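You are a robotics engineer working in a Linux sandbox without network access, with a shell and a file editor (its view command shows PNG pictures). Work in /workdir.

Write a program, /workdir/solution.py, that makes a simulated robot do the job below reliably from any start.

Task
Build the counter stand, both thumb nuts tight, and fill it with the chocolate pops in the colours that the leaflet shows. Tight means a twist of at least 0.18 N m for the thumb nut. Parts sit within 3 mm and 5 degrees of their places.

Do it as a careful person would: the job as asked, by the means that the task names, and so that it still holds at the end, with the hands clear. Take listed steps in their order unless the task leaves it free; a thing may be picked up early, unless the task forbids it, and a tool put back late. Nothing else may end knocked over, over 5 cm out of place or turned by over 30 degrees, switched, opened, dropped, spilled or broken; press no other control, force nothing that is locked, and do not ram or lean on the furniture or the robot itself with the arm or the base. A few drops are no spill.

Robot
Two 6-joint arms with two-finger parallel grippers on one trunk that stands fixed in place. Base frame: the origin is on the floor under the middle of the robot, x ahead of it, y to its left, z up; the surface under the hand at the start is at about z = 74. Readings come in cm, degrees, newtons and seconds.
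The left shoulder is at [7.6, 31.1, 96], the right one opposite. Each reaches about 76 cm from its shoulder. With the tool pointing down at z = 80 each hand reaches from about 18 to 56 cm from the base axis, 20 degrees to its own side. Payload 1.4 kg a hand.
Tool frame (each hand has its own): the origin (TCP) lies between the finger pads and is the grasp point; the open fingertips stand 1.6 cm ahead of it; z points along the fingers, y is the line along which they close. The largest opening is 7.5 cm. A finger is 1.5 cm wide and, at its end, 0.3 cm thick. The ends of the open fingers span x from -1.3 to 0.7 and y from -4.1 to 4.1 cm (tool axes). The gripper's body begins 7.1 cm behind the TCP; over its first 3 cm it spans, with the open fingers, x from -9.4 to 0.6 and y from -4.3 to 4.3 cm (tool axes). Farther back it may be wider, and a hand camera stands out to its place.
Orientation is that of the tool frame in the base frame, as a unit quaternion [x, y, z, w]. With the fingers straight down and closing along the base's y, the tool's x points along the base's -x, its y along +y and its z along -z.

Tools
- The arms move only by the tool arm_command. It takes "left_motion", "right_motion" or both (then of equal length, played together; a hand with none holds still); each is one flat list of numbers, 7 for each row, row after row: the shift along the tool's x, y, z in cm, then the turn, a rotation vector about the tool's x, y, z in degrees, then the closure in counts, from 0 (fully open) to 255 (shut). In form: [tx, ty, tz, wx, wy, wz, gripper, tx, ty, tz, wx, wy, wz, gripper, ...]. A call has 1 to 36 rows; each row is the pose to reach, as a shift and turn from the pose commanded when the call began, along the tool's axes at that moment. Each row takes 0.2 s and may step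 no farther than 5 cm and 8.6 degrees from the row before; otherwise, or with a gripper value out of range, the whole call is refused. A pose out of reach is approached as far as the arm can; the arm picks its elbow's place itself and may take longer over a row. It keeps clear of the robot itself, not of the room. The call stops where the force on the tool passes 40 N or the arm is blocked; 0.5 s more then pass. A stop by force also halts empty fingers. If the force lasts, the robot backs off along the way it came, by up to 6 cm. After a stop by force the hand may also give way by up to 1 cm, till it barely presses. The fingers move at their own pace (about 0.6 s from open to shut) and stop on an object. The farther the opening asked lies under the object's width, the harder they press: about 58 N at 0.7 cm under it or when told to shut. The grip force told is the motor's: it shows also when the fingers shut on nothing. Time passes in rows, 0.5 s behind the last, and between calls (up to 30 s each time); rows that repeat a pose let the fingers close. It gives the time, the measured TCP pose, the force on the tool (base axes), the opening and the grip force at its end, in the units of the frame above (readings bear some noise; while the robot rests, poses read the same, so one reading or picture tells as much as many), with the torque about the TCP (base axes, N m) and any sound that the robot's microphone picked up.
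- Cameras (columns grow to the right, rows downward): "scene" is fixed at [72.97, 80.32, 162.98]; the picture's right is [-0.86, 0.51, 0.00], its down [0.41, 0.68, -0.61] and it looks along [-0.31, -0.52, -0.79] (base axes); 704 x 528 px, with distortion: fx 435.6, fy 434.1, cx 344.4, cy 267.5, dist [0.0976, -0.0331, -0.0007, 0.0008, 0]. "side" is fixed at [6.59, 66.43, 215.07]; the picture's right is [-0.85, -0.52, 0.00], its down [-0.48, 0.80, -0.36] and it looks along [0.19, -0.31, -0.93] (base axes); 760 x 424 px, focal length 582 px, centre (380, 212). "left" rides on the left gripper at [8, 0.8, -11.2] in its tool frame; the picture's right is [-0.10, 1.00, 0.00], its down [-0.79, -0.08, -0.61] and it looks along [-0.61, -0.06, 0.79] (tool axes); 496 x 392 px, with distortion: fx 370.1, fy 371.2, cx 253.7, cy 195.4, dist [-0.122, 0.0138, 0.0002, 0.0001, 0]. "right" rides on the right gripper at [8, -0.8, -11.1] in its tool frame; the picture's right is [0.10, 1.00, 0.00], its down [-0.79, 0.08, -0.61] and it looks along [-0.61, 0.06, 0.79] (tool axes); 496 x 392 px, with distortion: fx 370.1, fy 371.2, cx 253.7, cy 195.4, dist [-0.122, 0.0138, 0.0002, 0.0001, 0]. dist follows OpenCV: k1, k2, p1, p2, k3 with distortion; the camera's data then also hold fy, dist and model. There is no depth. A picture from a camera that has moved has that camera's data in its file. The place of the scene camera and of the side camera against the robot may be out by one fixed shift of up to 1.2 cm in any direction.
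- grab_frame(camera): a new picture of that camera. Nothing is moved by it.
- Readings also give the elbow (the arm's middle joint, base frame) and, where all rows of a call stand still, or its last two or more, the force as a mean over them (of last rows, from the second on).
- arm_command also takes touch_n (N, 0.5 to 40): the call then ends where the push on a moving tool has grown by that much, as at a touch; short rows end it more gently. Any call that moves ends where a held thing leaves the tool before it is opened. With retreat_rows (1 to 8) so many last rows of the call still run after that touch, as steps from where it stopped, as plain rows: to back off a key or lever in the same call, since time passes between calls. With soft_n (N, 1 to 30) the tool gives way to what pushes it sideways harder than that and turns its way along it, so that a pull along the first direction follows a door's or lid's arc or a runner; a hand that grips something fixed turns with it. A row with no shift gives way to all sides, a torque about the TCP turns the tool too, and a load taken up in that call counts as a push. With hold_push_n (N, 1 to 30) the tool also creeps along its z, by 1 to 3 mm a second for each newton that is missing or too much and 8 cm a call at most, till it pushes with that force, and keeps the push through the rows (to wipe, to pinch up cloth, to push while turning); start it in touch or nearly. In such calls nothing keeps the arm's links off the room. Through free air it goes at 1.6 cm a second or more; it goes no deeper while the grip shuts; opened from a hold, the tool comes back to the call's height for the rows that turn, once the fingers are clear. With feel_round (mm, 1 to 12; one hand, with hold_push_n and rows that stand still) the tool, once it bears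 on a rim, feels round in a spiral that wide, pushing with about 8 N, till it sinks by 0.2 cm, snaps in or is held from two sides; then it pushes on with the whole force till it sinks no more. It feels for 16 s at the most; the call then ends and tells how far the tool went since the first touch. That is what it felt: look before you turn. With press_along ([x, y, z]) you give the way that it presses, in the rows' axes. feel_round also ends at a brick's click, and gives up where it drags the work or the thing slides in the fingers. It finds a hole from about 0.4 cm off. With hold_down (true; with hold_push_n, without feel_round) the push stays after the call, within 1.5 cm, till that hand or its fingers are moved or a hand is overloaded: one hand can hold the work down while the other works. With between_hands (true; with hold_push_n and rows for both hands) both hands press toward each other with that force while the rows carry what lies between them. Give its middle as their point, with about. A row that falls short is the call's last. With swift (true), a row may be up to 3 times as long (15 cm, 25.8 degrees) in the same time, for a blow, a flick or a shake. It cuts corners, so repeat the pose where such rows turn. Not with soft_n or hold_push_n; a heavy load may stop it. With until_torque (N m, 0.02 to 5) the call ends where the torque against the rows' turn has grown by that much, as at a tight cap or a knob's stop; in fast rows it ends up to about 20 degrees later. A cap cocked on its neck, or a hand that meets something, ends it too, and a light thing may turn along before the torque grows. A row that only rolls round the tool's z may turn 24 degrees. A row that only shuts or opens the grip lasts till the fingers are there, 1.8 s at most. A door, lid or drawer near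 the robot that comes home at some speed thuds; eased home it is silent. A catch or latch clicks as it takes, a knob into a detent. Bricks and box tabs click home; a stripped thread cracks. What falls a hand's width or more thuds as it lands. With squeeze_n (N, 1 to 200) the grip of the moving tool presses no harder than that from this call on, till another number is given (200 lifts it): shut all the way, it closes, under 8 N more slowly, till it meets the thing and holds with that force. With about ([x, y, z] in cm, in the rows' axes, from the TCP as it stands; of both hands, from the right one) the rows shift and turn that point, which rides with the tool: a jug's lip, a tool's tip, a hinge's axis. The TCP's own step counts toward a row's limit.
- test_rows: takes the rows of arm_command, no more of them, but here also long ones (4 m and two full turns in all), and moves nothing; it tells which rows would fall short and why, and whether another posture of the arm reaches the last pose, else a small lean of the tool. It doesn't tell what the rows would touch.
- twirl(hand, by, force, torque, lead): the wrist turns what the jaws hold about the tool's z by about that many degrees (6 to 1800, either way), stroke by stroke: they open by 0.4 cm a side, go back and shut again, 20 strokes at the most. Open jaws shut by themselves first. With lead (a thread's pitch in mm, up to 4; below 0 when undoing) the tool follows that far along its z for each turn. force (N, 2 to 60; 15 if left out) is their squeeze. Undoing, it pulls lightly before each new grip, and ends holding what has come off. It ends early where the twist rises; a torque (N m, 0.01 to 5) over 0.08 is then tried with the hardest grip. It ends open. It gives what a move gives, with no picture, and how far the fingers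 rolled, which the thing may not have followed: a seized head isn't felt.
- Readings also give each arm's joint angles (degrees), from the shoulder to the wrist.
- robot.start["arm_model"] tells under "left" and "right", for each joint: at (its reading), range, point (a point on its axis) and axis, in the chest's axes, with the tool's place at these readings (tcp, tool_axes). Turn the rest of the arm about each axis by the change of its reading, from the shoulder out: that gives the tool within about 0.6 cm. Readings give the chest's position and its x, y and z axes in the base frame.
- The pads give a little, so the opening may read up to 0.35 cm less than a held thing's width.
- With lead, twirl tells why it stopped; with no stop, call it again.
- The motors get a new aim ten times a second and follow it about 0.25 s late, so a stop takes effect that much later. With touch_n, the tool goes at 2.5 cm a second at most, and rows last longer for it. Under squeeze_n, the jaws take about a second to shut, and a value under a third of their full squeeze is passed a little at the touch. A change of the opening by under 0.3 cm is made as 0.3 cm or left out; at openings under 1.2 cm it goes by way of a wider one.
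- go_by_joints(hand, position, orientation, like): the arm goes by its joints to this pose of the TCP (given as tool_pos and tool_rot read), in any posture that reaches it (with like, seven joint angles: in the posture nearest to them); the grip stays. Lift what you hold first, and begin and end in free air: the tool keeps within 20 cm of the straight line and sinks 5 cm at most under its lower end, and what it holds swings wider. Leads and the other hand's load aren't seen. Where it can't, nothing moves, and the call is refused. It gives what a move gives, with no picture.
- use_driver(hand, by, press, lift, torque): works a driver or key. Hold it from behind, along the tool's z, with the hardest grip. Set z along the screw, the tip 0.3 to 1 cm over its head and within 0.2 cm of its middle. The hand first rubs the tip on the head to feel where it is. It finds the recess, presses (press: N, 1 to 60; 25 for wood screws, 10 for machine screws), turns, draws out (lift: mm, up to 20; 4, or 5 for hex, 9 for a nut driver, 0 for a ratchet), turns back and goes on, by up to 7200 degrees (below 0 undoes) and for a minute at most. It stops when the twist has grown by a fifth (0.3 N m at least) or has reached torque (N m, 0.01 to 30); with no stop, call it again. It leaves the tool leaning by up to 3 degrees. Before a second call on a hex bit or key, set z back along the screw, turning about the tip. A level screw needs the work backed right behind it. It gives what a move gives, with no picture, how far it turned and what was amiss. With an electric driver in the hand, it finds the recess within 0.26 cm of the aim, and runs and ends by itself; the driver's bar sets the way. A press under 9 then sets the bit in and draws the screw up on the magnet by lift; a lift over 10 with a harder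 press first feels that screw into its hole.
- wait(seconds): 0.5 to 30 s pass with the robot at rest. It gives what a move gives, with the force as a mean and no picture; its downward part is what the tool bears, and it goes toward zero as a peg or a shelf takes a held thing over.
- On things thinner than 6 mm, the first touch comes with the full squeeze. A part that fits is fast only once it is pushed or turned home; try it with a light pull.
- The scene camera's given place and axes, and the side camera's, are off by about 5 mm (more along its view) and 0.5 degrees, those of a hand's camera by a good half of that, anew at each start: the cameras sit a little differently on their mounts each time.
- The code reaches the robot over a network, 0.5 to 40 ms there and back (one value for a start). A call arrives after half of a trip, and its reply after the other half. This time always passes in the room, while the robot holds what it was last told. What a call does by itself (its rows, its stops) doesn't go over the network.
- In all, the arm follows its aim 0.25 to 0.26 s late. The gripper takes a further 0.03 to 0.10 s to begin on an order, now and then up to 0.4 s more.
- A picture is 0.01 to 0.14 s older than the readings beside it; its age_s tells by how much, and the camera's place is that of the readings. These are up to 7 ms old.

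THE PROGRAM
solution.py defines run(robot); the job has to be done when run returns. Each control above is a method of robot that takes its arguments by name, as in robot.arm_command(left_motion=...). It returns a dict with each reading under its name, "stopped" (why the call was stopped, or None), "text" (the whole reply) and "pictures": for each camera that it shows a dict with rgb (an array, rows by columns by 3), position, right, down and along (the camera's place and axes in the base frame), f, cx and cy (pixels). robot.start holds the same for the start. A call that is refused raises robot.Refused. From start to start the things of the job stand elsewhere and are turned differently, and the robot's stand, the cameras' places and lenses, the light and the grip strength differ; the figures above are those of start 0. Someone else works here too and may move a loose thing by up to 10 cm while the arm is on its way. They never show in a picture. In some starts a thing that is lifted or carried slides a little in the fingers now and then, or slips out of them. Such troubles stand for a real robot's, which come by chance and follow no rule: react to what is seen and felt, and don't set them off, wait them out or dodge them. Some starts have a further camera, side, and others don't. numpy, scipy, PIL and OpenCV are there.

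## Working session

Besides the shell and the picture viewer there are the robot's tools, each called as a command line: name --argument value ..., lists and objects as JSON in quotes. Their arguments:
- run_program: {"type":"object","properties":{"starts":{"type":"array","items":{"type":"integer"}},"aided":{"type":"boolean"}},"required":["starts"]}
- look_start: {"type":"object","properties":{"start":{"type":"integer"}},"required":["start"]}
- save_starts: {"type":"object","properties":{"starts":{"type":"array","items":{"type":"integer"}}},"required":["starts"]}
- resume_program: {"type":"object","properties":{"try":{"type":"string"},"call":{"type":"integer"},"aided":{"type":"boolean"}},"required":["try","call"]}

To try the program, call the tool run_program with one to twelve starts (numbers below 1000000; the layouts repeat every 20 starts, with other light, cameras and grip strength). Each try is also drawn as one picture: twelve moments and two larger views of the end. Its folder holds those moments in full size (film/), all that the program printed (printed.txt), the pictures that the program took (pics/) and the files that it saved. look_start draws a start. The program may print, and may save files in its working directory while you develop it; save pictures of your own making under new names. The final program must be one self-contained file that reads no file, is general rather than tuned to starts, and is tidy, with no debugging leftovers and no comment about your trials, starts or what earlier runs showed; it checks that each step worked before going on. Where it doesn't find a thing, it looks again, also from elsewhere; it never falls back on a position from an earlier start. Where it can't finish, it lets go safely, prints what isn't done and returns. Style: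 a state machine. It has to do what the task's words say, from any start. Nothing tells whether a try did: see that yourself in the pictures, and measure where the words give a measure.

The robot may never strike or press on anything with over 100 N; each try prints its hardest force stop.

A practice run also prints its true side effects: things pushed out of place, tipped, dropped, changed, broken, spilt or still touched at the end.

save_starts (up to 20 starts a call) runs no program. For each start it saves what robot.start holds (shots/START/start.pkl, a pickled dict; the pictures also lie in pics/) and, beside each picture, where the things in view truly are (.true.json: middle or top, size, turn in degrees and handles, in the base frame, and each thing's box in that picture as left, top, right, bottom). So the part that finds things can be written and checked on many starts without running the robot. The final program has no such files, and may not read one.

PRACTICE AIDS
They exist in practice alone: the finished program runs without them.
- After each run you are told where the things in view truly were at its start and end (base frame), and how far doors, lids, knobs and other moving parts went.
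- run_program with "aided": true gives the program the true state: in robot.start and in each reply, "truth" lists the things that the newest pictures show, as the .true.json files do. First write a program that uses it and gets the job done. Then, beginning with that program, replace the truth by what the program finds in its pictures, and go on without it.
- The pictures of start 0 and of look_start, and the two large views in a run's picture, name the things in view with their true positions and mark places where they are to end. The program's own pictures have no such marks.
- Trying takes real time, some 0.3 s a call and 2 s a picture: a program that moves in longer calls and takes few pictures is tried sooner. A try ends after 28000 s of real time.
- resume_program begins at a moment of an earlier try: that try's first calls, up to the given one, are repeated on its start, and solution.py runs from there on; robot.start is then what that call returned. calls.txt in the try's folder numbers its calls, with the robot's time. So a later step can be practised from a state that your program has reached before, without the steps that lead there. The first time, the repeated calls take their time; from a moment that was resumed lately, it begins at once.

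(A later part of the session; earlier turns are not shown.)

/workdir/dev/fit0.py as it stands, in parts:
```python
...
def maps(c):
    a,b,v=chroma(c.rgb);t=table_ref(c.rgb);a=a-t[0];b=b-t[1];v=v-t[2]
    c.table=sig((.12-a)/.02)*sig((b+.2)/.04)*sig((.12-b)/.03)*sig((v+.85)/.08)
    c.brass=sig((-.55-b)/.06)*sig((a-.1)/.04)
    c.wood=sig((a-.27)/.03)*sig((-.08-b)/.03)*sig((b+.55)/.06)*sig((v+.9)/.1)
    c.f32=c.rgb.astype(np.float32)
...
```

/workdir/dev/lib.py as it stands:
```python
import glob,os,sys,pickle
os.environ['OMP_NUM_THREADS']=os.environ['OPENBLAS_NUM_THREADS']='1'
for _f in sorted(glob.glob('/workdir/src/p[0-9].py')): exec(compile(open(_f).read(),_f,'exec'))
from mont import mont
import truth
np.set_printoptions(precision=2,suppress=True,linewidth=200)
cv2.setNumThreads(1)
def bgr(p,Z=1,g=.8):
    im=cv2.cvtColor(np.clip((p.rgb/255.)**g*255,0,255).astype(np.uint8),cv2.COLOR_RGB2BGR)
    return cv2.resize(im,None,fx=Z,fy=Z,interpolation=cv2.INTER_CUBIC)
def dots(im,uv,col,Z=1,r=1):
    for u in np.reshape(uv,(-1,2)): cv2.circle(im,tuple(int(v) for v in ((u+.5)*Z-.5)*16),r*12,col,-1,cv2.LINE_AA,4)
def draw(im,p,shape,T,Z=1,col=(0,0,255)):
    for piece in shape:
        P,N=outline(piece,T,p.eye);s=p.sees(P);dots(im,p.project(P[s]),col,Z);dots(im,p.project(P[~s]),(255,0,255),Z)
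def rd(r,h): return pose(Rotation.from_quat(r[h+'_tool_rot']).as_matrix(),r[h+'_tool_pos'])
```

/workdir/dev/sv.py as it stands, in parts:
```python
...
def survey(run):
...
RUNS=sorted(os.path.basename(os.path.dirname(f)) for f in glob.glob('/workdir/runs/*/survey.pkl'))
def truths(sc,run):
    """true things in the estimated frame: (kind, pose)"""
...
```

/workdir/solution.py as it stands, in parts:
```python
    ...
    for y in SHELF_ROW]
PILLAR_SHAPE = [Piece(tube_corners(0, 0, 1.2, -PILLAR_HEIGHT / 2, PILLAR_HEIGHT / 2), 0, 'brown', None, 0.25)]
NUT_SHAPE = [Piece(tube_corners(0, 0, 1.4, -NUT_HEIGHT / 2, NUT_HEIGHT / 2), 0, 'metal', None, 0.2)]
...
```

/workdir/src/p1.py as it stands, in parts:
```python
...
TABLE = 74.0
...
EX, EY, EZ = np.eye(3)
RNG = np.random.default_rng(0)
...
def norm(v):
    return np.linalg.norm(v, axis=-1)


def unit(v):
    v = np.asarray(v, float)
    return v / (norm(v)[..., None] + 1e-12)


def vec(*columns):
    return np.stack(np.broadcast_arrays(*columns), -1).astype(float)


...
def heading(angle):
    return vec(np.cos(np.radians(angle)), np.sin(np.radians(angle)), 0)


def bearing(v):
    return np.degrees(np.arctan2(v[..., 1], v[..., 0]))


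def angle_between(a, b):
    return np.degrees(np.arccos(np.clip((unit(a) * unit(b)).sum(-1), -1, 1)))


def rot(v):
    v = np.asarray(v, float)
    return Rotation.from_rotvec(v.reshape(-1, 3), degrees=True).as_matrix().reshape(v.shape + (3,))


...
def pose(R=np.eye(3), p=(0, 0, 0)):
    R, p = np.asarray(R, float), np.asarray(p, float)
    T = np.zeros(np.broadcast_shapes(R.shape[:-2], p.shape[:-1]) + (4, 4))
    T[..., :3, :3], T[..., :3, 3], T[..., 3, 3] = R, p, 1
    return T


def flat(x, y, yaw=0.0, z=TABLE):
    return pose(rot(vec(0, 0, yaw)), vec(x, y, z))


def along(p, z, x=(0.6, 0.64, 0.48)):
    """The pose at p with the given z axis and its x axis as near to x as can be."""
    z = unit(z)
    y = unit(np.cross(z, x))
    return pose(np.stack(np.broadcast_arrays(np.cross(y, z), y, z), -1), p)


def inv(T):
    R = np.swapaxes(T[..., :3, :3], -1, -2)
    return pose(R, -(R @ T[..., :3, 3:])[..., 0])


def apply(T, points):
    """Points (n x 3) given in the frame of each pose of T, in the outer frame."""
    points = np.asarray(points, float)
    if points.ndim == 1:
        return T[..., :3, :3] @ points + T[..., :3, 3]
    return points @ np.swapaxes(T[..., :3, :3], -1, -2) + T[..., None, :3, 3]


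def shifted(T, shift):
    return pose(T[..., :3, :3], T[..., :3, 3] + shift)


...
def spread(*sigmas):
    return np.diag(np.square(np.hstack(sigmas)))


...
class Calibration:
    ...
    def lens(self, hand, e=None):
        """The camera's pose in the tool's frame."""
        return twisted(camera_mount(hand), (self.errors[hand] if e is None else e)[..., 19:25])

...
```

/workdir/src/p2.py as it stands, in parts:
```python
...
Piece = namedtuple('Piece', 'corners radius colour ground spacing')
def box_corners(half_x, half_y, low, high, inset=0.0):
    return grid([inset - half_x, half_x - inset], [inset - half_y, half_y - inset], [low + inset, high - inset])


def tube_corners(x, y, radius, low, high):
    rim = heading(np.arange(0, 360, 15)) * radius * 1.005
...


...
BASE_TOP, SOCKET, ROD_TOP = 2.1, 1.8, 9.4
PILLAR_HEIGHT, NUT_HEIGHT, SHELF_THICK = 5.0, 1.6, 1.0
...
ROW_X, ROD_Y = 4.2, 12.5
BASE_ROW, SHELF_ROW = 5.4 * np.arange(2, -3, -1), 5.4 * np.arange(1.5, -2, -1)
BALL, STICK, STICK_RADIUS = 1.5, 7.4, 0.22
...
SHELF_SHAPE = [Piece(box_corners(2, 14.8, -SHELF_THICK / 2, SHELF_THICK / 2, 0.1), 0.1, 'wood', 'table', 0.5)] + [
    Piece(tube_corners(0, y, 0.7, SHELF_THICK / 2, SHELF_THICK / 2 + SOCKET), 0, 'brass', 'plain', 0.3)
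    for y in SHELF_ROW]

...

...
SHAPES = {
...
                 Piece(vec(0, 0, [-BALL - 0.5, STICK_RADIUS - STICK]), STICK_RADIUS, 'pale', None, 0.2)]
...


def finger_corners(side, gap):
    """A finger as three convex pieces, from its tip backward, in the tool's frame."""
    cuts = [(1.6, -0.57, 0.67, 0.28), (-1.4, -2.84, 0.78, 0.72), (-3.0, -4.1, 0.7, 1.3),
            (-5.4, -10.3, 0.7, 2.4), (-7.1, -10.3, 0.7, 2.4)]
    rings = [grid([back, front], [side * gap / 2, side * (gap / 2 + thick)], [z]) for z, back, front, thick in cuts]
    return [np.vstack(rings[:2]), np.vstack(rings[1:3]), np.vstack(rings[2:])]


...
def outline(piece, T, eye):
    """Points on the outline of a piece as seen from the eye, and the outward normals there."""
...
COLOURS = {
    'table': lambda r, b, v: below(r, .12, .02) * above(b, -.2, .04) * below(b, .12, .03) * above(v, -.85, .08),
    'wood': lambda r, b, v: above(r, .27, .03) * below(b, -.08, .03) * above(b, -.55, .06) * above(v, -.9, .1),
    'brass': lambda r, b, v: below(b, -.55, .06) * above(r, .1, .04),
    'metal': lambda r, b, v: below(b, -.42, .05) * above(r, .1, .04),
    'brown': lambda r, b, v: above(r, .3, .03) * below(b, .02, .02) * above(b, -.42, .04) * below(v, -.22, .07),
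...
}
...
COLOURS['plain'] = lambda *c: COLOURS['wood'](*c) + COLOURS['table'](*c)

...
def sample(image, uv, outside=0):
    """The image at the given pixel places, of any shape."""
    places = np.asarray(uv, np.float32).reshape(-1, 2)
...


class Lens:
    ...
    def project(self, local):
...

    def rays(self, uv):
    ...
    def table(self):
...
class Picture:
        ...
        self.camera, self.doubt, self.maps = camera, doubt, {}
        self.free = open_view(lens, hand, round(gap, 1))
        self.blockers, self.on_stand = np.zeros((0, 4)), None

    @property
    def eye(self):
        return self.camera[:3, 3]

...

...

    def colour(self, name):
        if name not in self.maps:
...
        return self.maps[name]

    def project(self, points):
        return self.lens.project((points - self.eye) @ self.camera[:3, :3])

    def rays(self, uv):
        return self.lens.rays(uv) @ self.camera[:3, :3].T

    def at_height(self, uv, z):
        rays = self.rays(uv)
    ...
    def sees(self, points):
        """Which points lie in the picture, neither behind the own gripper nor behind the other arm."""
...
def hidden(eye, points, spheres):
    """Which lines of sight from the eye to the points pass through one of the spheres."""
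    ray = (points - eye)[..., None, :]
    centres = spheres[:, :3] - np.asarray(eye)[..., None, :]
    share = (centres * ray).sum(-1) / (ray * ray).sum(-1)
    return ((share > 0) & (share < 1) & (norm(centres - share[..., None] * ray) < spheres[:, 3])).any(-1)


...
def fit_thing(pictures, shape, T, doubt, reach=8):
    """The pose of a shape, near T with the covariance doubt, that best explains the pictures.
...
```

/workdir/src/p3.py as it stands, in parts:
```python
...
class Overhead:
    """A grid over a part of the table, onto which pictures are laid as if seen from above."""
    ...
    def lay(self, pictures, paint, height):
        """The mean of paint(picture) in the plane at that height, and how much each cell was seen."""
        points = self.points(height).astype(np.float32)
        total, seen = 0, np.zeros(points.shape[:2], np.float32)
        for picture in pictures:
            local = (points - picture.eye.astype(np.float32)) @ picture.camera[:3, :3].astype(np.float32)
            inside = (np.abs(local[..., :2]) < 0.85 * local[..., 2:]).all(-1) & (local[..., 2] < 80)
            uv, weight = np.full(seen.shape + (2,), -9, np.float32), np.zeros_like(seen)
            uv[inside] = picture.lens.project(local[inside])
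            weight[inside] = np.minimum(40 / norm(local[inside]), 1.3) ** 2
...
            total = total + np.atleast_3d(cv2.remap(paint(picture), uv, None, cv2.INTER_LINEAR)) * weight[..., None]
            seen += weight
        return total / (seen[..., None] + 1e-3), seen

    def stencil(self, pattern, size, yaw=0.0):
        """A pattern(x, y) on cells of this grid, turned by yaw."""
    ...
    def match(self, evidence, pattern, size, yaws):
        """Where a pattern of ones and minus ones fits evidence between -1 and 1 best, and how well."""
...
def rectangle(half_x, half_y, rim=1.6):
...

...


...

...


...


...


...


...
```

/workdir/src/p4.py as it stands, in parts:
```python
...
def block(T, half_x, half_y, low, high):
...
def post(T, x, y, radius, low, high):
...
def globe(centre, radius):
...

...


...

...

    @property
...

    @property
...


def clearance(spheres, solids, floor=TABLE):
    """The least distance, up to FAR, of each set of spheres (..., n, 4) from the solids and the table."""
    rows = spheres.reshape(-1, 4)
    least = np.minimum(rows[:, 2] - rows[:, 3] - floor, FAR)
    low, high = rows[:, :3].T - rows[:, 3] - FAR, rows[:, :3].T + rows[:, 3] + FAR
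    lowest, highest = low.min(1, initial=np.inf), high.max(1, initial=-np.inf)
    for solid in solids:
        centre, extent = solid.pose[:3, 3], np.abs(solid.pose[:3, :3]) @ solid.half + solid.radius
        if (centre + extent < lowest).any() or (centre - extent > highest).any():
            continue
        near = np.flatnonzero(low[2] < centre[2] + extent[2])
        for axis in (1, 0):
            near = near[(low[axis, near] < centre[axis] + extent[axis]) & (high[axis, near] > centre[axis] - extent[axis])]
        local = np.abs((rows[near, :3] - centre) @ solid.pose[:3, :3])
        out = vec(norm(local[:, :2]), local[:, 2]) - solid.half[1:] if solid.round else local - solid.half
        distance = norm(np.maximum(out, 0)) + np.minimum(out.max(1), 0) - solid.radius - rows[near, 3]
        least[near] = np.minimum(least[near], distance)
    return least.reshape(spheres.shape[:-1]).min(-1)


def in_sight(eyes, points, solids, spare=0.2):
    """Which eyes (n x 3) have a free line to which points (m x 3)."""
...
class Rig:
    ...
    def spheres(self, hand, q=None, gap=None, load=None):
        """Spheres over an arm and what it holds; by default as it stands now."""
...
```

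View /workdir/v/a.png

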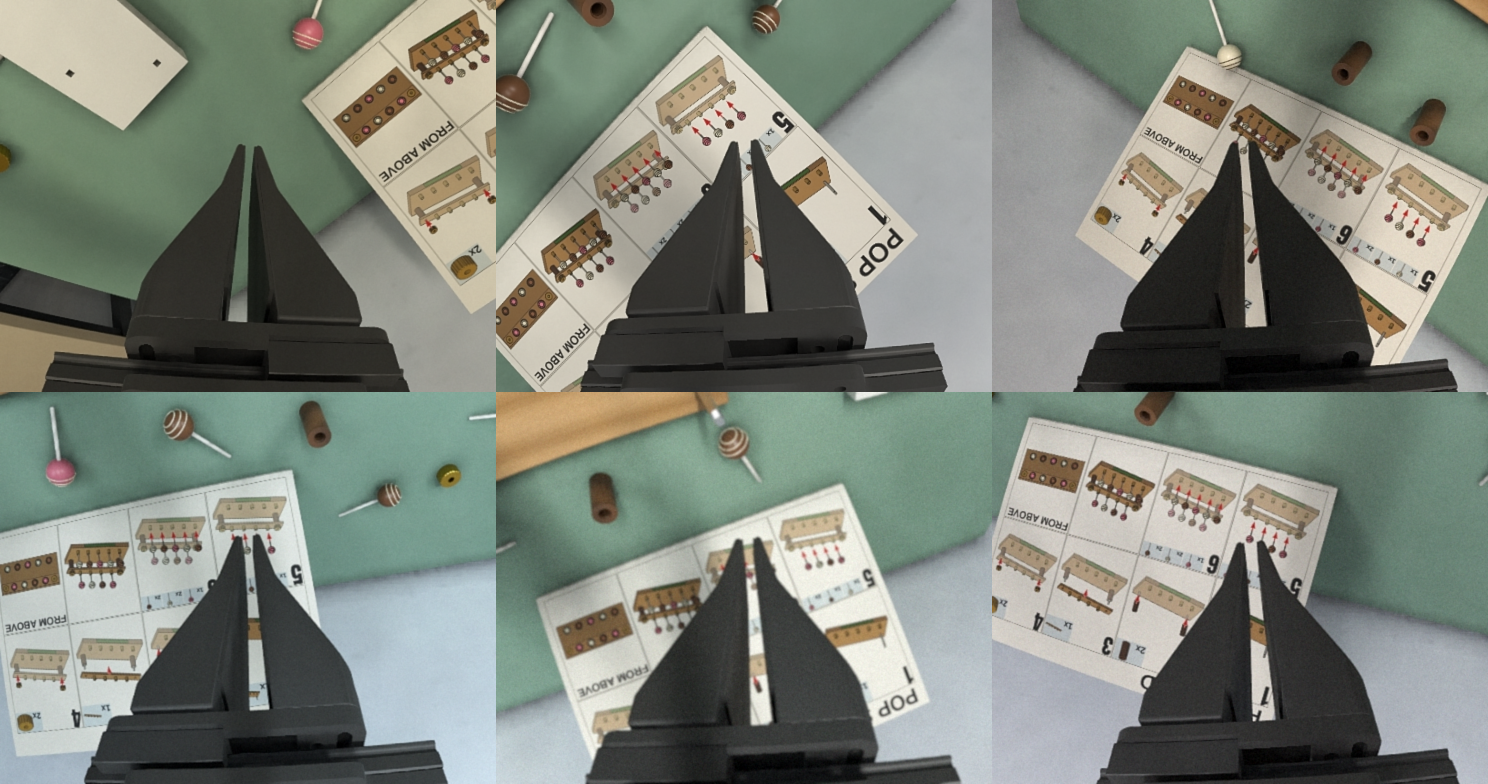

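```bash
cd /workdir; python - <<'E'
s=open('src/p2.py').read()
a=s.index("PILLAR_SHAPE = [");b=s.index("def finger_corners")
s=s[:a]+'''
# The leaflet's frame: origin under the middle of its lower edge, x away from the reader.
PAGE = pose(rot(30 * EY))
FLAVOURS = ('milk', 'white', 'ruby')

# A pop's frame has its origin in the ball and z pointing from the stick's tip to the ball.
SHAPES = {
    'shelf': SHELF_SHAPE,
    'pillar': [Piece(tube_corners(0, 0, 1.2, -PILLAR_HEIGHT / 2, PILLAR_HEIGHT / 2), 0, 'brown', None, 0.25)],
    'nut': [Piece(tube_corners(0, 0, 1.4, -NUT_HEIGHT / 2, NUT_HEIGHT / 2), 0, 'metal', None, 0.2)],
    'block': [Piece(box_corners(4.8, 12.5, 0, 2.6), 0, 'paper', 'table', 0.7)],
    'leaflet': [Piece(apply(PAGE, box_corners(0.02, 21, 0, 29.7)), 0, 'paper', 'table', 0.7)],
    **{flavour: [Piece(np.zeros((1, 3)), BALL, flavour, None, 0.2),
                 Piece(vec(0, 0, [-BALL - 0.5, STICK_RADIUS - STICK]), STICK_RADIUS, 'pale', None, 0.2)]
       for flavour in FLAVOURS}}


'''+s[b:]
s=s.replace("COLOURS['plain'] =","COLOURS['paper'] = lambda *c: np.maximum(COLOURS['white'](*c), COLOURS['pale'](*c))\nCOLOURS['plain'] =")
open('src/p2.py','w').write(s)

s=open('src/p3.py').read()
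s=s.replace('''            uv[inside] = picture.lens.project(local[inside])
            weight[inside] = np.minimum(40 / norm(local[inside]), 1.3) ** 2
            weight *= cv2.remap(picture.free, uv, None, cv2.INTER_NEAREST)
''','''            uv[inside] = picture.lens.project(local[inside])
            weight[inside] = np.minimum(40 / norm(local[inside]), 1.3) ** 2
            weight *= cv2.remap(picture.clear, uv, None, cv2.INTER_NEAREST)
''')
s+='''

def match_box(pictures, view, paint, half_x, half_y, height, count=1):
    """The poses, on the table, of up to count boxes whose top has the given paint."""
    colour, seen = view.lay(pictures, paint, height)
    evidence, found = (2 * colour[..., 0] - 1) * (seen > 0.1), []
    for _ in range(count):
        score, T = view.match(evidence, rectangle(half_x, half_y), half_y + 3, np.arange(-90, 90, 3))
        if score > 0.55:
            found.append(T)
            evidence[(np.abs(apply(inv(T), view.points(0))[..., :2]) < [half_x + 1, half_y + 1]).all(-1)] = -1
    return found


def match_leaflet(pictures, view):
    """The pose of the leaflet, from where its lower edge meets the table, and how well it matches."""
    def edge(x, y):
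        page, flank = (x > 0.2) & (np.abs(y) < 20.5), (np.abs(y) > 22) & (np.abs(y) < 29) & (x > -2.5)
        return 1.0 * (page & (x < 1.8)) - ((x < -0.5) & (x > -1.5) & (np.abs(y) < 22) | flank & (x < 1.5))

    paper, seen = view.lay(pictures, lambda p: p.colour('paper'), 0.3)
    return view.match((2 * paper[..., 0] - 1) * (seen > 0.1), edge, 30, np.arange(-45, 45, 2))


def nearest_views(pictures, point, count=5):
    showing = [p for p in pictures if p.sees(point[None])[0]]
    return sorted(showing, key=lambda p: norm(p.eye - point))[:count]


def agreement(fit, piece=0):
    """The share of a piece's visible outline that was found, the better half of the pictures counting most."""
    agreeing, visible = fit.support[:, piece].T
    weight = (agreeing / (visible + 4)) ** 2 + 0.15
    return weight @ agreeing / (weight @ (visible + 4))


DIRECTIONS = unit(RNG.normal(size=(5000, 3)))


def find_stick(pictures, ball, flavour, directions):
    """Of the directions from a ball to the tip of its stick, the one that the pictures bear out best, and how well."""
    steps = np.append(np.linspace(BALL + 0.5, STICK - 0.4, 12), STICK + np.array([0.6, 1.0, 1.4]))
    signs, total, count = np.where(steps < STICK, 1, -1), 0, 0
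    for picture in pictures:
        centre = fit_thing([picture], SHAPES[flavour][:1], pose(p=ball), spread([0.01] * 3, [0.2] * 3), 5).pose[:3, 3]
        sight = unit(centre - picture.eye)
        points = centre + directions[:, None] * steps[:, None]
        aside = 0.5 * unit(np.cross(directions, sight))[:, None]
        shown = picture.sees(points) & (norm(np.cross(points - centre, sight)) > BALL + 0.15)
        uv = picture.project(np.array([points, points + aside, points - aside]))
        pale, bright = sample(picture.colour('pale'), uv), sample(picture.tones[..., 2], uv)
        line = pale[0] - np.maximum(pale[1:].min(0), 0.5 * pale[1:].max(0))
        ridge = np.minimum(pale[0], np.abs(bright[0] - bright[1:]).min(0) / 0.15)
        total = total + (np.maximum(line, 0.7 * ridge) * shown) @ signs
        count = count + shown[:, signs > 0].sum(1)
    scores = total / (0.5 * count + 0.5 * count.max() + 6)
    return directions[scores.argmax()], scores.max()


def fit_pop(pictures, flavour, ball):
    """The pose of a pop that lies or leans about a ball, and whether its stick was made out."""
    lying = heading(np.arange(0, 360, 1.5)) * np.sqrt(STICK ** 2 - (BALL - STICK_RADIUS) ** 2) - (BALL - STICK_RADIUS) * EZ
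    stick, score = find_stick(pictures, ball, flavour, unit(lying))
    if score < 0.65 or ball[2] > TABLE + BALL + 0.5:
        other, other_score = find_stick(pictures, ball, flavour, DIRECTIONS[ball[2] + STICK * DIRECTIONS[:, 2] > TABLE - 0.3])
        if other_score > score + 0.12 or ball[2] > TABLE + BALL + 0.5:
            stick, score = other, other_score
    T = along(ball, -stick)
    return fit_thing(pictures, SHAPES[flavour], T, spread([4] * 3, [0.2] * 3), 4).pose, score > 0.25


# For each small kind: its colour, its radius and the heights at which its middle is looked for.
SMALL = {'pillar': ('brown', 1.2, (1.5, 2.8, 4.1)), 'nut': ('metal', 1.4, (1.0, 2.8)),
         **{flavour: (flavour, BALL, (1.5, 2.8, 4.1, 6.0, 8.2)) for flavour in FLAVOURS}}


def blobs(pictures, view, kinds):
    """Round patches in the colours of the kinds, the clearest first, as score, kind and point."""
    found = []
    for height in sorted({height for kind in kinds for height in SMALL[kind][2]}):
        sought = [kind for kind in kinds if height in SMALL[kind][2]]
        colours = view.lay(pictures, lambda p: np.dstack([p.colour(SMALL[kind][0]) for kind in sought]), height)[0]
        for kind, colour in zip(sought, np.moveaxis(colours, -1, 0)):
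            radius = SMALL[kind][1]
            disc = view.stencil(lambda x, y: np.hypot(x, y) < radius - 0.2, 4)
            ring = view.stencil(lambda x, y: np.abs(np.hypot(x, y) - radius - 1.2) < 0.5, 4)
            score = cv2.filter2D(np.ascontiguousarray(colour), -1, disc / disc.sum() - ring / ring.sum())
            peaks = (score > 0.22) & (score == ndimage.maximum_filter(score, int(2.4 / view.step) | 1))
            found += [(s, kind, point) for s, point in zip(score[peaks], view.points(height)[peaks])]
    return sorted(found, key=lambda blob: -blob[0])


def fit_small(pictures, kind, point):
    """The best fit of a small thing about a point; a pillar or a nut may stand or lie."""
    guesses = [(pose(p=point), spread([0.01] * 3, [0.8, 0.8, 0.6]))]
    if kind not in FLAVOURS:
        radius, half = SHAPES[kind][0].corners.max(0)[[0, 2]]
        floor = TABLE + 2.6 * (point[2] - TABLE > half + 1.4)
        guesses = [(flat(*point[:2], 0, floor + half), spread([0.5, 0.5, 0.01], [0.8, 0.8, 0.3]))] + [
            (along([*point[:2], floor + radius], heading(yaw)), spread([1, 1, 15], [0.8, 0.8, 0.3]))
            for yaw in range(0, 180, 30)]
    best = None
    for T, doubt in guesses:
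        fit = fit_thing(pictures, SHAPES[kind][:1], T, doubt, 9)
        if best is None or agreement(fit) > agreement(best) + 0.1:
            best = fit
        if agreement(best) > 0.65:
            break
    return best


def spot(pictures, view, kinds, solids):
    """The small things of these kinds that the pictures show outside the solids."""
    fits = []
    for score, kind, point in blobs(pictures, view, kinds):
        showing = nearest_views(pictures, point)
        known = any(kind == k and agreement(f) > 0.6 and in_line(showing, point, f.pose[:3, 3]) for k, f, _ in fits)
        if showing and not known and clearance(np.append(point, 0)[None], solids) > 0.4:
            fits.append((kind, fit_small(showing, kind, point), showing))
    things = []
    for kind, fit, showing in sorted(fits, key=lambda found: -agreement(found[1])):
        T, point = fit.pose, fit.pose[:3, 3]
        apart = clearance(np.append(point, 0)[None], solids) > 0.7
        if agreement(fit) > 0.4 and apart and not any(in_line(showing, point, t.point) for t in things):
            things.append(Thing(kind, T))
            things[-1].merit = agreement(fit)
            if kind in FLAVOURS:
                things[-1].pose, things[-1].whole = fit_pop(showing, kind, point)
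    return things


def in_line(pictures, a, b):
    """Whether two points lie too close together, in all the pictures, to be two things."""
    return all(norm(np.cross(b - a, unit(a - p.eye))) < 1.7 for p in pictures)
'''
open('src/p3.py','w').write(s)

s=open('src/p2.py').read()
s=s.replace('''    def colour(self, name):
        if name not in self.maps:
            if 'tones' not in self.maps:
                self.maps['tones'] = tones(self.rgb) - self.lens.table
            self.maps[name] = COLOURS[name](*np.moveaxis(self.maps['tones'], -1, 0)).astype(np.float32)
        return self.maps[name]
''','''    @cached_property
    def tones(self):
        return tones(self.rgb) - self.lens.table

    @cached_property
    def clear(self):
        """The pixels that are covered neither by the own gripper nor by the other arm."""
        width, height = self.lens.size
        uv = vec(np.arange(2, width, 4), np.arange(2, height, 4)[:, None])
        covered = hidden(self.eye, self.eye + 28 * self.rays(uv), self.blockers).astype(np.float32)
        return self.free * (cv2.resize(covered, (int(width), int(height))) < 0.1)

    def colour(self, name):
        if name not in self.maps:
            self.maps[name] = COLOURS[name](*np.moveaxis(self.tones, -1, 0)).astype(np.float32)
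        return self.maps[name]
''')
s=s.replace('''    share = (centres * ray).sum(-1) / (ray * ray).sum(-1)
    return ((share > 0) & (share < 1) & (norm(centres - share[..., None] * ray) < spheres[:, 3])).any(-1)
''','''    share = (centres * ray).sum(-1) / (ray * ray).sum(-1)
    return ((share > 0) & (share < 1) & (norm(centres - share[..., None] * ray) < spheres[:, 3])).any(-1)
''')
open('src/p2.py','w').write(s)

s=open('src/p4.py').read()
s=s.replace('''def clearance(spheres''','''def solids_of(kind, T):
    if kind in FLAVOURS:
        return [globe(T[:3, 3], BALL + 0.05), post(T, 0, 0, STICK_RADIUS, -STICK, 0)]
    if kind in ('pillar', 'nut'):
        radius, half = SHAPES[kind][0].corners.max(0)[[0, 2]]
        return [post(T, 0, 0, radius, -half, half)]
    if kind == 'shelf':
        return [block(T, 2, 14.8, -0.5, 0.5)] + [post(T, 0, y, 0.7, 0, 0.5 + SOCKET) for y in SHELF_ROW]
    if kind == 'base':
        return ([block(T, 7, 15, 0, BASE_TOP)] + [post(T, -ROW_X, y, 0.7, 0, BASE_TOP + SOCKET) for y in BASE_ROW]
                + [post(T, ROW_X, y, 0.4, 0, ROD_TOP) for y in (ROD_Y, -ROD_Y)])
    if kind == 'leaflet':
        return [block(T @ PAGE @ pose(p=10 * EX), 10, 21.2, -1, 30)]
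    return [block(T, 4.8, 12.5, 0, 2.6) if kind == 'block' else block(T, 2.7, 9.7, 0, 1.2)]


class Thing:
    """Something on the table. A pop is whole if its stick has been made out."""

    def __init__(self, kind, T):
        self.kind, self.pose, self.whole = kind, T, True

    @property
    def point(self):
        return self.pose[:3, 3]

    @property
    def solids(self):
        return solids_of(self.kind, self.pose)


def clearance(spheres''')
open('src/p4.py','w').write(s)
E
cd dev; cat > m9.py <<'E'
from sv import *
import time
for r in (sys.argv[1:] or RUNS):
    t0=time.time();sc=survey(r);S=sc.stand;v=Overhead(S[:2,3]-[26,64],S[:2,3]+[34,64],.4);P=sc.pictures;T=truths(sc,r)
    s,L=match_leaflet(P,v);f=fit_thing(nearest_views(P,apply(L,[0,15,0]),3)+nearest_views(P,apply(L,[0,-15,0]),3),SHAPES['leaflet'],L,spread([.1,.1,2],[1,1,.1]),12);L=f.pose
    W=solids_of('leaflet',L)+solids_of('base',S);o='%s leaf %.2f %.2f %s %.0f'%(r[4:],s,agreement(f),L[:2,3].round(1),bearing(L[:3,0]))
    for B in match_box(P,v,lambda p:p.colour('paper'),4.8,12.5,2.6,3):
        f=fit_thing(nearest_views(P,B[:3,3]),SHAPES['block'],B,spread([.1,.1,3],[.8,.8,.1]),10);B=f.pose;W+=solids_of('block',B)
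        t=min([t for t in T if 'block' in t[0]],key=lambda t:norm(t[1]-B[:3,3]));o+=' | blk %.2f %s'%(agreement(f),(B[:2,3]-t[1][:2]).round(1))
    for B in match_box(P,v,woodwork,2,14.8,2.2):
        f=fit_thing(nearest_views(P,B[:3,3]),SHELF_SHAPE,shifted(B,1.7*EZ),spread([2,6,3],[.8,.8,.5]),10);B=f.pose;W+=solids_of('shelf',B)
        t=[t for t in T if t[0]=='stand shelf'][0];o+=' | shelf %.2f %s tilt %.0f %d'%(agreement(f),(apply(B,[0,0,.9])-t[1]).round(1),angle_between(B[:3,2],EZ),t[3])
    print(o);F=spot(P,v,list(SMALL),W);left=[t for t in T if any(k in t[0] for k in SMALL)];E=[]
    for x in F:
        c=apply(x.pose,[0,0,-2.95*(x.kind in FLAVOURS)]);t=min(left,key=lambda t:norm(t[1]-c)+9*(x.kind not in t[0])) if left else None
        if t is None or x.kind not in t[0] or norm(t[1]-c)>3.5: print('   FALSE',x.kind,x.point,'%.2f'%x.merit);continue
        left=[u for u in left if u is not t];E.append((norm(t[1]-c),x.merit))
        if norm(t[1]-c)>.5 or not x.whole or x.merit<.55 or abs(angle_between(x.pose[:3,2],EZ)-t[3])>6: print('   off',x.kind,x.point,c-t[1],'%.2f'%x.merit,x.whole,round(angle_between(x.pose[:3,2],EZ)),t[3])
    for t in left: print('   MISSED',t)
    print('   median',np.median(E,0),'%.0fs'%(time.time()-t0))
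E
python m9.py
```

```text
start5 leaf 0.94 0.70 [68.9 47.7] 3 | blk 0.74 [-0.  -0.1] | blk 0.85 [0.  0.1] | shelf 0.75 [-0.  -0.  -0.1] tilt 4 4
   off ruby [47.99 -8.59 77.83] [-1.33  1.34  2.79] 0.88 True 87 80
   FALSE white [56.99 55.14 75.36] 0.81
   FALSE white [26.87  4.07 80.39] 0.71
   off pillar [54.4  28.02 77.63] [-1.05 -0.48  1.13] 0.70 True 87 0
   FALSE ruby [31.08 -1.43 80.07] 0.69
   FALSE ruby [33.1  -2.56 77.06] 0.68
   FALSE ruby [60.58 22.62 75.59] 0.68
   FALSE ruby [33.98 -6.34 80.69] 0.65
   FALSE ruby [60.25 22.57 75.92] 0.64
   FALSE ruby [32.65  1.67 80.17] 0.60
   FALSE white [34.2  85.35 76.61] 0.58
   FALSE white [28.44  7.95 81.04] 0.51
   FALSE milk [70.29 54.74 78.78] 0.46
   FALSE ruby [57.82 20.52 79.51] 0.44
   FALSE white [69.86 59.82 78.7 ] 0.41
   FALSE milk [67.59 50.66 81.37] 0.40
   MISSED ('milk chocolate pop', array([59.68, 56.13, 74.9 ]), np.float64(-68.62941209688078), 80)
   MISSED ('thumb nut', array([47.78, 86.35, 74.8 ]), np.float64(7.370587903119218), 0)
   median [0.25 0.84] 56s
start100 leaf 0.94 0.76 [66.6 27.2] 2 | blk 0.87 [-0.  -0.2] | blk 0.83 [0.1 0. ] | shelf 0.74 [ 0.   0.  -0.1] tilt 0 0
   off ruby [ 43.63 -24.78  75.71] [ 0.03 -0.2   0.57] 0.81 True 85 80
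   FALSE white [45.99 65.81 75.66] 0.73
   FALSE milk [22.63 48.22 78.74] 0.67
   FALSE ruby [27.   -3.12 78.55] 0.67
   FALSE ruby [ 37.08 -17.07  81.54] 0.62
   FALSE white [32.98 64.65 76.1 ] 0.47
   FALSE milk [24.59 39.28 79.7 ] 0.43
   MISSED ('milk chocolate pop', array([43.64, 67.71, 74.9 ]), np.float64(51.84429863709697), 80)
   median [0.17 0.81] 30s
start101 leaf 0.94 0.82 [70.8 16.7] 1 | blk 0.94 [-0.1  0. ] | blk 0.92 [0.2 0.2] | shelf 0.83 [-0.   0.1 -0.1] tilt 0 0
   off pillar [ 43.58 -32.05  77.13] [-0.09  0.09  0.63] 0.81 True 3 0
   off milk [31.42 46.85 75.03] [ 0.12  0.45 -0.43] 0.75 True 79 80
   off milk [57.9  53.03 75.1 ] [ 0.47  0.53 -0.21] 0.74 True 82 80
   FALSE ruby [ 37.   -15.27  78.52] 0.74
   FALSE white [31.29 36.45 80.75] 0.64
   FALSE milk [31.41 46.99 75.99] 0.61
   FALSE milk [31.87 43.47 77.64] 0.59
   FALSE white [32.16 30.63 80.66] 0.57
   FALSE milk [55.1  52.33 79.31] 0.50
   FALSE white [32.14 38.03 82.18] 0.48
   FALSE white [ 50.63 -14.1   81.47] 0.46
   FALSE pillar [40.59 22.53 75.42] 0.45
   FALSE milk [71.97 29.02 78.38] 0.44
   FALSE milk [71.88 22.66 79.81] 0.42
   FALSE milk [71.69 19.74 79.78] 0.41
   MISSED ('thumb nut', array([41.27, 54.96, 74.8 ]), np.float64(-142.74050473993015), 0)
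   median [0.17 0.81] 46s
start102 leaf 0.95 0.68 [72.2 12.1] 11 | blk 0.88 [ 0.3 -0. ] | blk 0.88 [-0.2  0.1] | shelf 0.81 [ 0.  -0.1 -0.1] tilt 0 0
   FALSE ruby [ 34.6  -24.92  78.97] 0.85
   FALSE ruby [ 29.99 -16.7   79.89] 0.79
   FALSE ruby [ 32.67 -24.66  79.25] 0.79
   FALSE ruby [ 32.1  -17.11  79.79] 0.79
   FALSE milk [ 51.43 -23.2   77.66] 0.77
   FALSE white [38.36 -4.6  77.77] 0.71
   off pillar [61.56  6.52 77.78] [0.13 0.13 1.28] 0.62 True 0 0
   FALSE ruby [55.03 -6.24 77.82] 0.59
   FALSE ruby [50.33 -7.54 80.35] 0.55
   FALSE white [35.36 39.91 82.1 ] 0.51
   FALSE white [37.03 -5.43 80.95] 0.43
   MISSED ('wooden pillar', array([ 50.97, -22.95,  76.5 ]), np.float64(-75.89998751922494), 0)
   MISSED ('thumb nut', array([76.13, 44.66, 74.8 ]), np.float64(126.10001248077506), 0)
   median [0.18 0.77] 38s
start103 leaf 0.89 0.87 [67.3 37.1] 4 | blk 0.92 [ 0.2 -0. ] | blk 0.82 [-0.2  0. ] | shelf 0.67 [-0.  -0.1 -0.1] tilt 0 0
   FALSE ruby [57.74 12.34 81.02] 0.76
   off white [30.76 80.41 75.76] [-0.37  0.15  0.36] 0.75 True 80 80
   FALSE ruby [58.24 10.3  79.38] 0.74
   FALSE ruby [45.08 -2.11 81.39] 0.68
   FALSE white [42.72 75.9  75.16] 0.67
   FALSE ruby [56.71  5.33 78.04] 0.60
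   FALSE ruby [54.53  5.15 79.91] 0.57
   FALSE pillar [59.16 46.23 78.28] 0.56
   FALSE milk [67.87 16.78 82.69] 0.53
   FALSE white [60.73 56.55 76.86] 0.53
   FALSE ruby [ 47.67 -16.84  79.23] 0.52
   FALSE ruby [ 49.32 -16.76  75.48] 0.52
   FALSE milk [58.88 34.51 75.48] 0.52
   FALSE ruby [57.33  6.81 79.33] 0.51
   FALSE white [68.14 49.16 78.76] 0.49
   FALSE pillar [30.36 19.55 76.4 ] 0.40
   MISSED ('milk chocolate pop', array([45.69, 76.37, 74.9 ]), np.float64(-72.49533044441375), 80)
   median [0.25 0.85] 41s
start106 leaf 0.93 0.78 [69.9 24.4] 5 | blk 0.89 [0.1 0.1] | blk 0.76 [-0.2 -0.1] | shelf 0.83 [-0.1  0.  -0. ] tilt 1 0
   FALSE ruby [ 44.09 -21.18  80.87] 0.78
   FALSE ruby [ 44.77 -15.06  78.  ] 0.72
   FALSE ruby [57.26 12.91 77.42] 0.71
   FALSE ruby [ 44.75 -14.6   80.26] 0.71
   FALSE pillar [55.95 37.91 78.14] 0.67
   FALSE white [62.93 -1.63 75.58] 0.59
   FALSE white [58.85 -7.25 80.75] 0.56
   FALSE milk [69.58 51.1  76.99] 0.55
   FALSE white [62.3  -3.41 76.53] 0.49
   FALSE white [62.17 -5.23 78.68] 0.47
   FALSE ruby [33.11 -3.65 78.66] 0.45
   FALSE ruby [40.72 -5.22 81.33] 0.44
   FALSE milk [70.25 27.85 79.88] 0.42
   FALSE milk [67.36 29.72 81.41] 0.42
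   FALSE white [60.44 45.83 81.34] 0.41
   MISSED ('thumb nut', array([46.49,  7.02, 74.8 ]), np.float64(-115.54106975325541), 0)
   median [0.16 0.83] 53s
start107 leaf 0.94 0.67 [68.8  8.3] -0 | blk 0.88 [-0.1 -0.1] | blk 0.91 [ 0.  -0.1] | blk 0.07 [26.1 23.1] | shelf 0.84 [-0.1 -0.1 -0.1] tilt 0 0
   off white [ 27.32 -34.07  75.36] [-0.3  -0.45 -0.29] 0.82 True 71 76
   FALSE ruby [ 41.51 -34.82  80.7 ] 0.79
   FALSE ruby [ 40.14 -33.47  79.93] 0.75
   FALSE ruby [ 36.72 -25.52  81.6 ] 0.74
   off pillar [49.78 56.2  77.18] [-0.03  0.04  0.68] 0.67 True 1 0
   FALSE white [56.73 44.66 76.59] 0.64
   FALSE white [ 28.67 -32.    79.91] 0.61
   FALSE milk [69.57 14.79 80.51] 0.45
   FALSE milk [70.75 12.52 79.53] 0.41
   median [0.17 0.82] 34s
start108 leaf 0.93 0.81 [72.7 10.1] -4 | blk 0.92 [ 0.3 -0.1] | blk 0.83 [-0.3 -0.1] | shelf 0.82 [-0.  -0.1 -0.1] tilt 0 0
   off white [42.27 58.54 75.35] [-0.47  0.28 -0.05] 0.81 True 80 80
   FALSE ruby [ 28.93 -14.    79.52] 0.77
   off milk [57.2  54.28 75.17] [-0.16  0.46 -0.21] 0.77 True 81 80
   FALSE ruby [ 29.11 -17.73  80.49] 0.76
   off milk [54.65 62.02 74.81] [-0.15  0.75 -0.44] 0.74 True 83 80
   FALSE ruby [ 28.85 -11.1   77.71] 0.73
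   FALSE ruby [ 35.83 -10.99  79.52] 0.69
   FALSE ruby [ 45.76 -30.35  78.31] 0.65
   FALSE ruby [ 35.94 -15.34  80.82] 0.65
   FALSE white [41.74 56.62 77.21] 0.63
   FALSE ruby [ 42.21 -35.43  81.21] 0.62
   FALSE ruby [ 44.33 -33.72  77.74] 0.60
   FALSE white [63.07  0.94 75.55] 0.59
   FALSE ruby [ 42.91 -31.85  79.91] 0.58
   FALSE white [36.56 35.99 75.34] 0.58
   FALSE milk [72.19 14.25 80.97] 0.43
   MISSED ('white chocolate pop', array([36.28, 34.05, 77.7 ]), np.float64(96.81282021890637), 139)
   MISSED ('thumb nut', array([74.65, 54.22, 74.8 ]), np.float64(-153.18717978109365), 0)
   MISSED ('thumb nut', array([ 67.22, -16.95,  74.8 ]), np.float64(-141.18717978109365), 0)
   median [0.26 0.82] 41s
start109 leaf 0.92 0.82 [77.5 10.8] 4 | blk 0.88 [0.4 0.1] | blk 0.95 [-0.3 -0.1] | shelf 0.67 [-0.   0.1 -0.1] tilt 0 0
   off ruby [ 39.93 -29.05  75.62] [-0.55 -0.02  0.21] 0.87 True 80 80
   FALSE white [66.92 -7.97 77.25] 0.75
   off pillar [ 48.32 -30.28  76.79] [-0.47 -0.12  0.29] 0.73 True 1 0
   FALSE ruby [ 33.63 -11.02  79.7 ] 0.73
   FALSE ruby [ 38.97 -29.11  79.77] 0.72
   FALSE ruby [68.7   9.77 79.17] 0.71
   off white [51.52 50.11 81.76] [ 0.39  0.31 -0.27] 0.71 True 8 5
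   FALSE white [56.97 57.71 77.91] 0.67
   FALSE milk [76.18  0.23 81.32] 0.55
   FALSE ruby [ 40.09 -27.4   77.81] 0.51
   FALSE milk [77.65 27.5  79.57] 0.40
   MISSED ('thumb nut', array([37.11, 34.04, 74.8 ]), np.float64(-35.48426037177452), 0)
   median [0.28 0.84] 43s
start111 leaf 0.93 0.76 [62.4 26.1] 2 | blk 0.75 [0.1 0.4] | blk 0.80 [-0.3  0.4] | shelf 0.64 [ 0.  -0.1 -0.2] tilt 1 0
   off white [57.   75.46 75.83] [-0.54 -0.05  0.34] 0.83 True 78 80
   off white [44.47 80.52 75.32] [-0.43  0.29 -0.1 ] 0.69 True 80 80
   FALSE ruby [37.37 -3.84 79.1 ] 0.68
   FALSE ruby [51.92 24.04 80.47] 0.67
   off milk [26.13 57.42 75.12] [-0.28  0.33 -0.33] 0.63 True 79 80
   FALSE white [43.36 77.94 78.93] 0.63
   FALSE ruby [55.05 19.98 79.78] 0.58
   FALSE ruby [51.29  9.56 80.57] 0.57
   FALSE milk [58.74 30.72 81.63] 0.54
   FALSE ruby [48.89  9.57 78.55] 0.53
   FALSE milk [64.72 23.59 81.77] 0.51
   FALSE milk [63.24 38.45 77.95] 0.49
   FALSE milk [62.06 32.81 80.09] 0.48
   FALSE white [22.39  6.03 80.41] 0.43
   FALSE milk [50.03 36.99 81.07] 0.40
   MISSED ('thumb nut', array([66.53, 67.72, 74.8 ]), np.float64(138.79660877558482), 0)
   MISSED ('thumb nut', array([24.35, -9.63, 74.8 ]), np.float64(-50.20339122441519), 0)
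   median [0.19 0.78] 38s
start116 leaf 0.88 0.67 [61.7 32.1] 13 | blk 0.73 [-0. -0.] | blk 0.75 [-0.   0.6] | shelf 0.51 [ 0.  0. -0.] tilt 19 21
   off ruby [29.77 -9.57 76.2 ] [ 0.09 -0.33  0.87] 0.86 True 82 80
   FALSE ruby [ 30.04 -10.48  77.75] 0.83
   FALSE ruby [ 44.41 -15.47  78.46] 0.81
   FALSE ruby [57.67 -5.21 78.75] 0.77
   off white [34.09 77.43 75.18] [-0.01  0.46 -0.34] 0.76 True 78 80
   FALSE ruby [55.84  1.45 81.09] 0.72
   FALSE ruby [57.05 -6.22 80.12] 0.72
   off white [63.6  18.38 74.86] [ 0.67 -0.26 -0.57] 0.71 True 80 80
   FALSE ruby [43.87 -7.81 81.09] 0.69
   FALSE ruby [57.94 -1.2  77.77] 0.67
   off pillar [53.33 40.9  77.44] [-0.43 -0.89  0.94] 0.65 True 88 0
   FALSE ruby [29.58 -6.82 80.2 ] 0.59
   off nut [57.78 67.94 77.68] [1.02 0.98 2.88] 0.57 True 90 0
   FALSE white [31.81 75.05 79.82] 0.55
   FALSE ruby [29.74 -8.48 77.91] 0.55
   FALSE white [37.06 56.21 78.46] 0.51
   FALSE milk [56.6  32.07 75.24] 0.50
   FALSE milk [62.28 35.54 79.76] 0.48
   FALSE pillar [23.81 40.6  76.59] 0.47
   FALSE milk [21.67 52.48 76.77] 0.43
   FALSE white [38.11 56.6  75.67] 0.43
   FALSE pillar [20.37 37.55 76.59] 0.43
   FALSE white [55.98 21.26 80.51] 0.42
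   FALSE milk [60.91 38.14 80.06] 0.42
   median [0.17 0.76] 45s
```

```bash
cd /workdir; python - <<'E'
s=open('src/p3.py').read()
a=s.index("def agreement(fit");b=s.index("DIRECTIONS =")
s=s[:a]+'''def agreement(fit):
    """The share of the visible outline of a fitted thing's first piece that was found."""
    agreeing, visible = fit.support[:, 0].sum(0)
    return agreeing / (visible + 4)


def filling(picture, piece, T):
    """The share of a piece's face that has the piece's colour in a picture."""
    centre = apply(T, piece.corners.mean(0))
    face = centre + (outline(piece, T, picture.eye)[0] - centre) * np.array([0.45, 0.75])[:, None, None]
    face = face[picture.sees(face)]
    return sample(picture.colour(piece.colour), picture.project(face)).sum() / (len(face) + 4)


def likeness(pictures, kind, fit):
    """How well outline and colour bear out a fit; pictures in which the thing is covered count less."""
    agreeing, visible = fit.support[:, 0].T
    merits = np.array([filling(p, SHAPES[kind][0], fit.pose) for p in pictures]) * agreeing / (visible + 4)
    return np.average(merits, weights=(merits + 0.3) * (visible + 1))


'''+s[b:]
a=s.index("# For each small kind")
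s=s[:a]+'''# For each small kind: its radius, and the heights at which its middle is looked for.
SMALL = {'pillar': (1.2, (1.5, 2.8, 4.1)), 'nut': (1.4, (1.0, 2.8)),
         **{flavour: (BALL, (1.5, 2.8, 4.1, 6.0, 8.2)) for flavour in FLAVOURS}}
LOOKALIKES = ('pillar', 'milk')


def blobs(pictures, view):
    """Round patches in the colours of the small kinds, as kind and point, the best borne out first."""
    found = []
    for height in SMALL['milk'][1]:
        kinds = [kind for kind in SMALL if height in SMALL[kind][1] or kind == 'nut' and height == BALL]
        colours, seen = view.lay(pictures, lambda p: np.dstack([p.colour(SHAPES[k][0].colour) for k in kinds]), height)
        for kind, colour in zip(kinds, np.moveaxis(colours, -1, 0)):
            disc = view.stencil(lambda x, y: np.hypot(x, y) < SMALL[kind][0] - 0.2, 4)
            ring = view.stencil(lambda x, y: np.abs(np.hypot(x, y) - SMALL[kind][0] - 1.2) < 0.5, 4)
            score = cv2.filter2D(np.ascontiguousarray(colour), -1, disc / disc.sum() - ring / ring.sum())
            peaks = (score > 0.22) & (score == ndimage.maximum_filter(score, int(2.4 / view.step) | 1))
            ranks = score[peaks] * np.minimum(seen[peaks], 4) ** 0.5 * (1 if height == BALL else 0.7)
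            found += [(rank, kind, point) for rank, point in zip(ranks, view.points(height)[peaks])]
    return [blob[1:] for blob in sorted(found, key=lambda blob: -blob[0])]


def first_guesses(kind, point):
    """Poses that a small thing about a point may have, with their doubt and a handicap."""
    if kind in FLAVOURS:
        return [(pose(p=point), spread([0.01] * 3, [0.8, 0.8, 0.25 if point[2] < TABLE + 2 else 0.7]), 0)]
    radius, half = SHAPES[kind][0].corners.max(0)[[0, 2]]
    floor = TABLE + 2.4 * (point[2] - TABLE > half + 1.4)
    return [(flat(*point[:2], 0, floor + half), spread([0.3, 0.3, 0.01], [0.8, 0.8, 0.25]), 0)] + [
        (along([*point[:2], floor + radius], heading(yaw)), spread([1, 1, 15], [0.8, 0.8, 0.25]), 0.12)
        for yaw in range(0, 180, 30)]


def identify(pictures, kinds, point):
    """Which of the kinds lies about a point, as likeness, kind and pose."""
    options = [(handicap, kind, T, doubt) for kind in kinds for T, doubt, handicap in first_guesses(kind, point)]
    best = (0, None, None)
    for handicap, kind, T, doubt in sorted(options, key=lambda option: option[0]):
        if not handicap or best[0] < 0.5:
            fit = fit_thing(pictures, SHAPES[kind][:1], T, doubt, 12)
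            best = max(best, (likeness(pictures, kind, fit) - handicap, kind, fit.pose), key=lambda found: found[0])
    return best


def spot(pictures, view, solids, drawings):
    """The small things that the pictures show, apart from the solids and from what is drawn on the leaflet."""
    things = []
    for kind, point in blobs(pictures, view):
        if clearance(np.append(point, 0)[None], solids + [s for t in things for s in t.solids], 0) < 0.5:
            continue
        showing = [p for p in nearest_views(pictures, point, 8) if in_sight(p.eye[None], point[None], solids, 0).all()
                   and all(norm(np.cross(t.point - point, unit(point - p.eye))) > 2 for t in things)][:5]
        telling = [p for p in showing if in_sight(2 * point[None] - p.eye, point[None], drawings, 0.7).all()]
        ball = Piece(np.zeros((1, 3)), 1.2, SHAPES[kind][0].colour, None, 0.3)
        if not telling or np.mean([filling(p, ball, pose(p=point)) for p in telling]) < 0.3:
            continue
        merit, kind, T = identify(showing, LOOKALIKES if kind in LOOKALIKES else [kind], point)
        if merit > 0.3 and clearance(np.append(T[:3, 3], 0)[None], solids, 0) > 0.6:
            things.append(Thing(kind, T))
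            things[-1].merit = merit
            if kind in FLAVOURS:
                things[-1].pose, things[-1].whole = fit_pop(showing, kind, T[:3, 3])
    return things
'''
open('src/p3.py','w').write(s)
s=open('dev/m9.py').read()
s=s.replace("print(o);F=spot(P,v,list(SMALL),W)","print(r[4:]);F=spot(P,v,W,solids_of('leaflet',L))").replace("norm(t[1]-c)>.5 or not x.whole or x.merit<.55","norm(t[1]-c)>.8 or not x.whole or x.merit<.42").replace("B=f.pose;W+=solids_of('block',B)","B=f.pose;W+=solids_of('block',B)*int(agreement(f)>.4)").replace("print('   MISSED',t)","print('   MISSED',t[0],t[1])")
open('dev/m9.py','w').write(s)
E
cd dev; (python m9.py 007_start5 008_start10{0,1,2,3,6} > /tmp/o1 2>&1 &  python m9.py 008_start1{07,08,09,11,16} > /tmp/o2 2>&1; wait); cat /tmp/o1 /tmp/o2 | head -90
```

```text
start5
   off nut [47.98 87.02 74.38] [ 0.19  0.66 -0.42] 0.70 True 0 0
   FALSE pillar [54.33 28.9  77.69] 0.55
   FALSE pillar [57.53 41.21 76.48] 0.82
   median [0.28 0.7 ] 21s
start100
   off ruby [ 43.63 -24.81  75.64] [ 0.03 -0.23  0.54] 0.73 True 86 80
   FALSE pillar [48.02  1.26 77.65] 0.46
   FALSE pillar [38.79 44.42 76.43] 0.84
   median [0.17 0.74] 19s
start101
   off nut [41.56 55.64 74.18] [ 0.29  0.69 -0.62] 0.78 True 0 0
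   median [0.16 0.75] 13s
start102
   FALSE pillar [61.58  6.45 77.47] 0.46
   median [0.2  0.71] 13s
start103
   FALSE pillar [ 35.73 -18.91  77.43] 0.58
   FALSE pillar [59.22 46.26 76.42] 0.79
   median [0.29 0.77] 17s
start106
   FALSE pillar [57.61 37.75 76.5 ] 0.82
   median [0.18 0.7 ] 21s
start107
   FALSE pillar [ 32.3  -11.99  76.5 ] 0.81
   median [0.13 0.76] 14s
start108
   off milk [54.74 62.16 74.82] [-0.06  0.91 -0.51] 0.58 True 82 80
   FALSE white [36.55 36.   75.33] 0.42
   MISSED white chocolate pop [36.28 34.05 77.7 ]
   median [0.34 0.73] 12s
start109
   FALSE pillar [ 46.88 -30.84  78.61] 0.56
   FALSE pillar [69.12 25.09 77.48] 0.50
   median [0.27 0.77] 21s
start111
   off white [43.48 78.92 78.1 ] [-1.21 -0.79  2.09] 0.43 True 68 80
   FALSE pillar [51.63 -8.26 78.46] 0.62
   FALSE pillar [52.58 50.23 80.07] 0.47
   median [0.29 0.66] 17s
start116
   FALSE pillar [53.22 32.09 76.54] 0.84
   FALSE pillar [53.36 40.98 77.36] 0.41
   MISSED white chocolate pop [60.94 16.53 74.9 ]
   median [0.14 0.68] 27s
```

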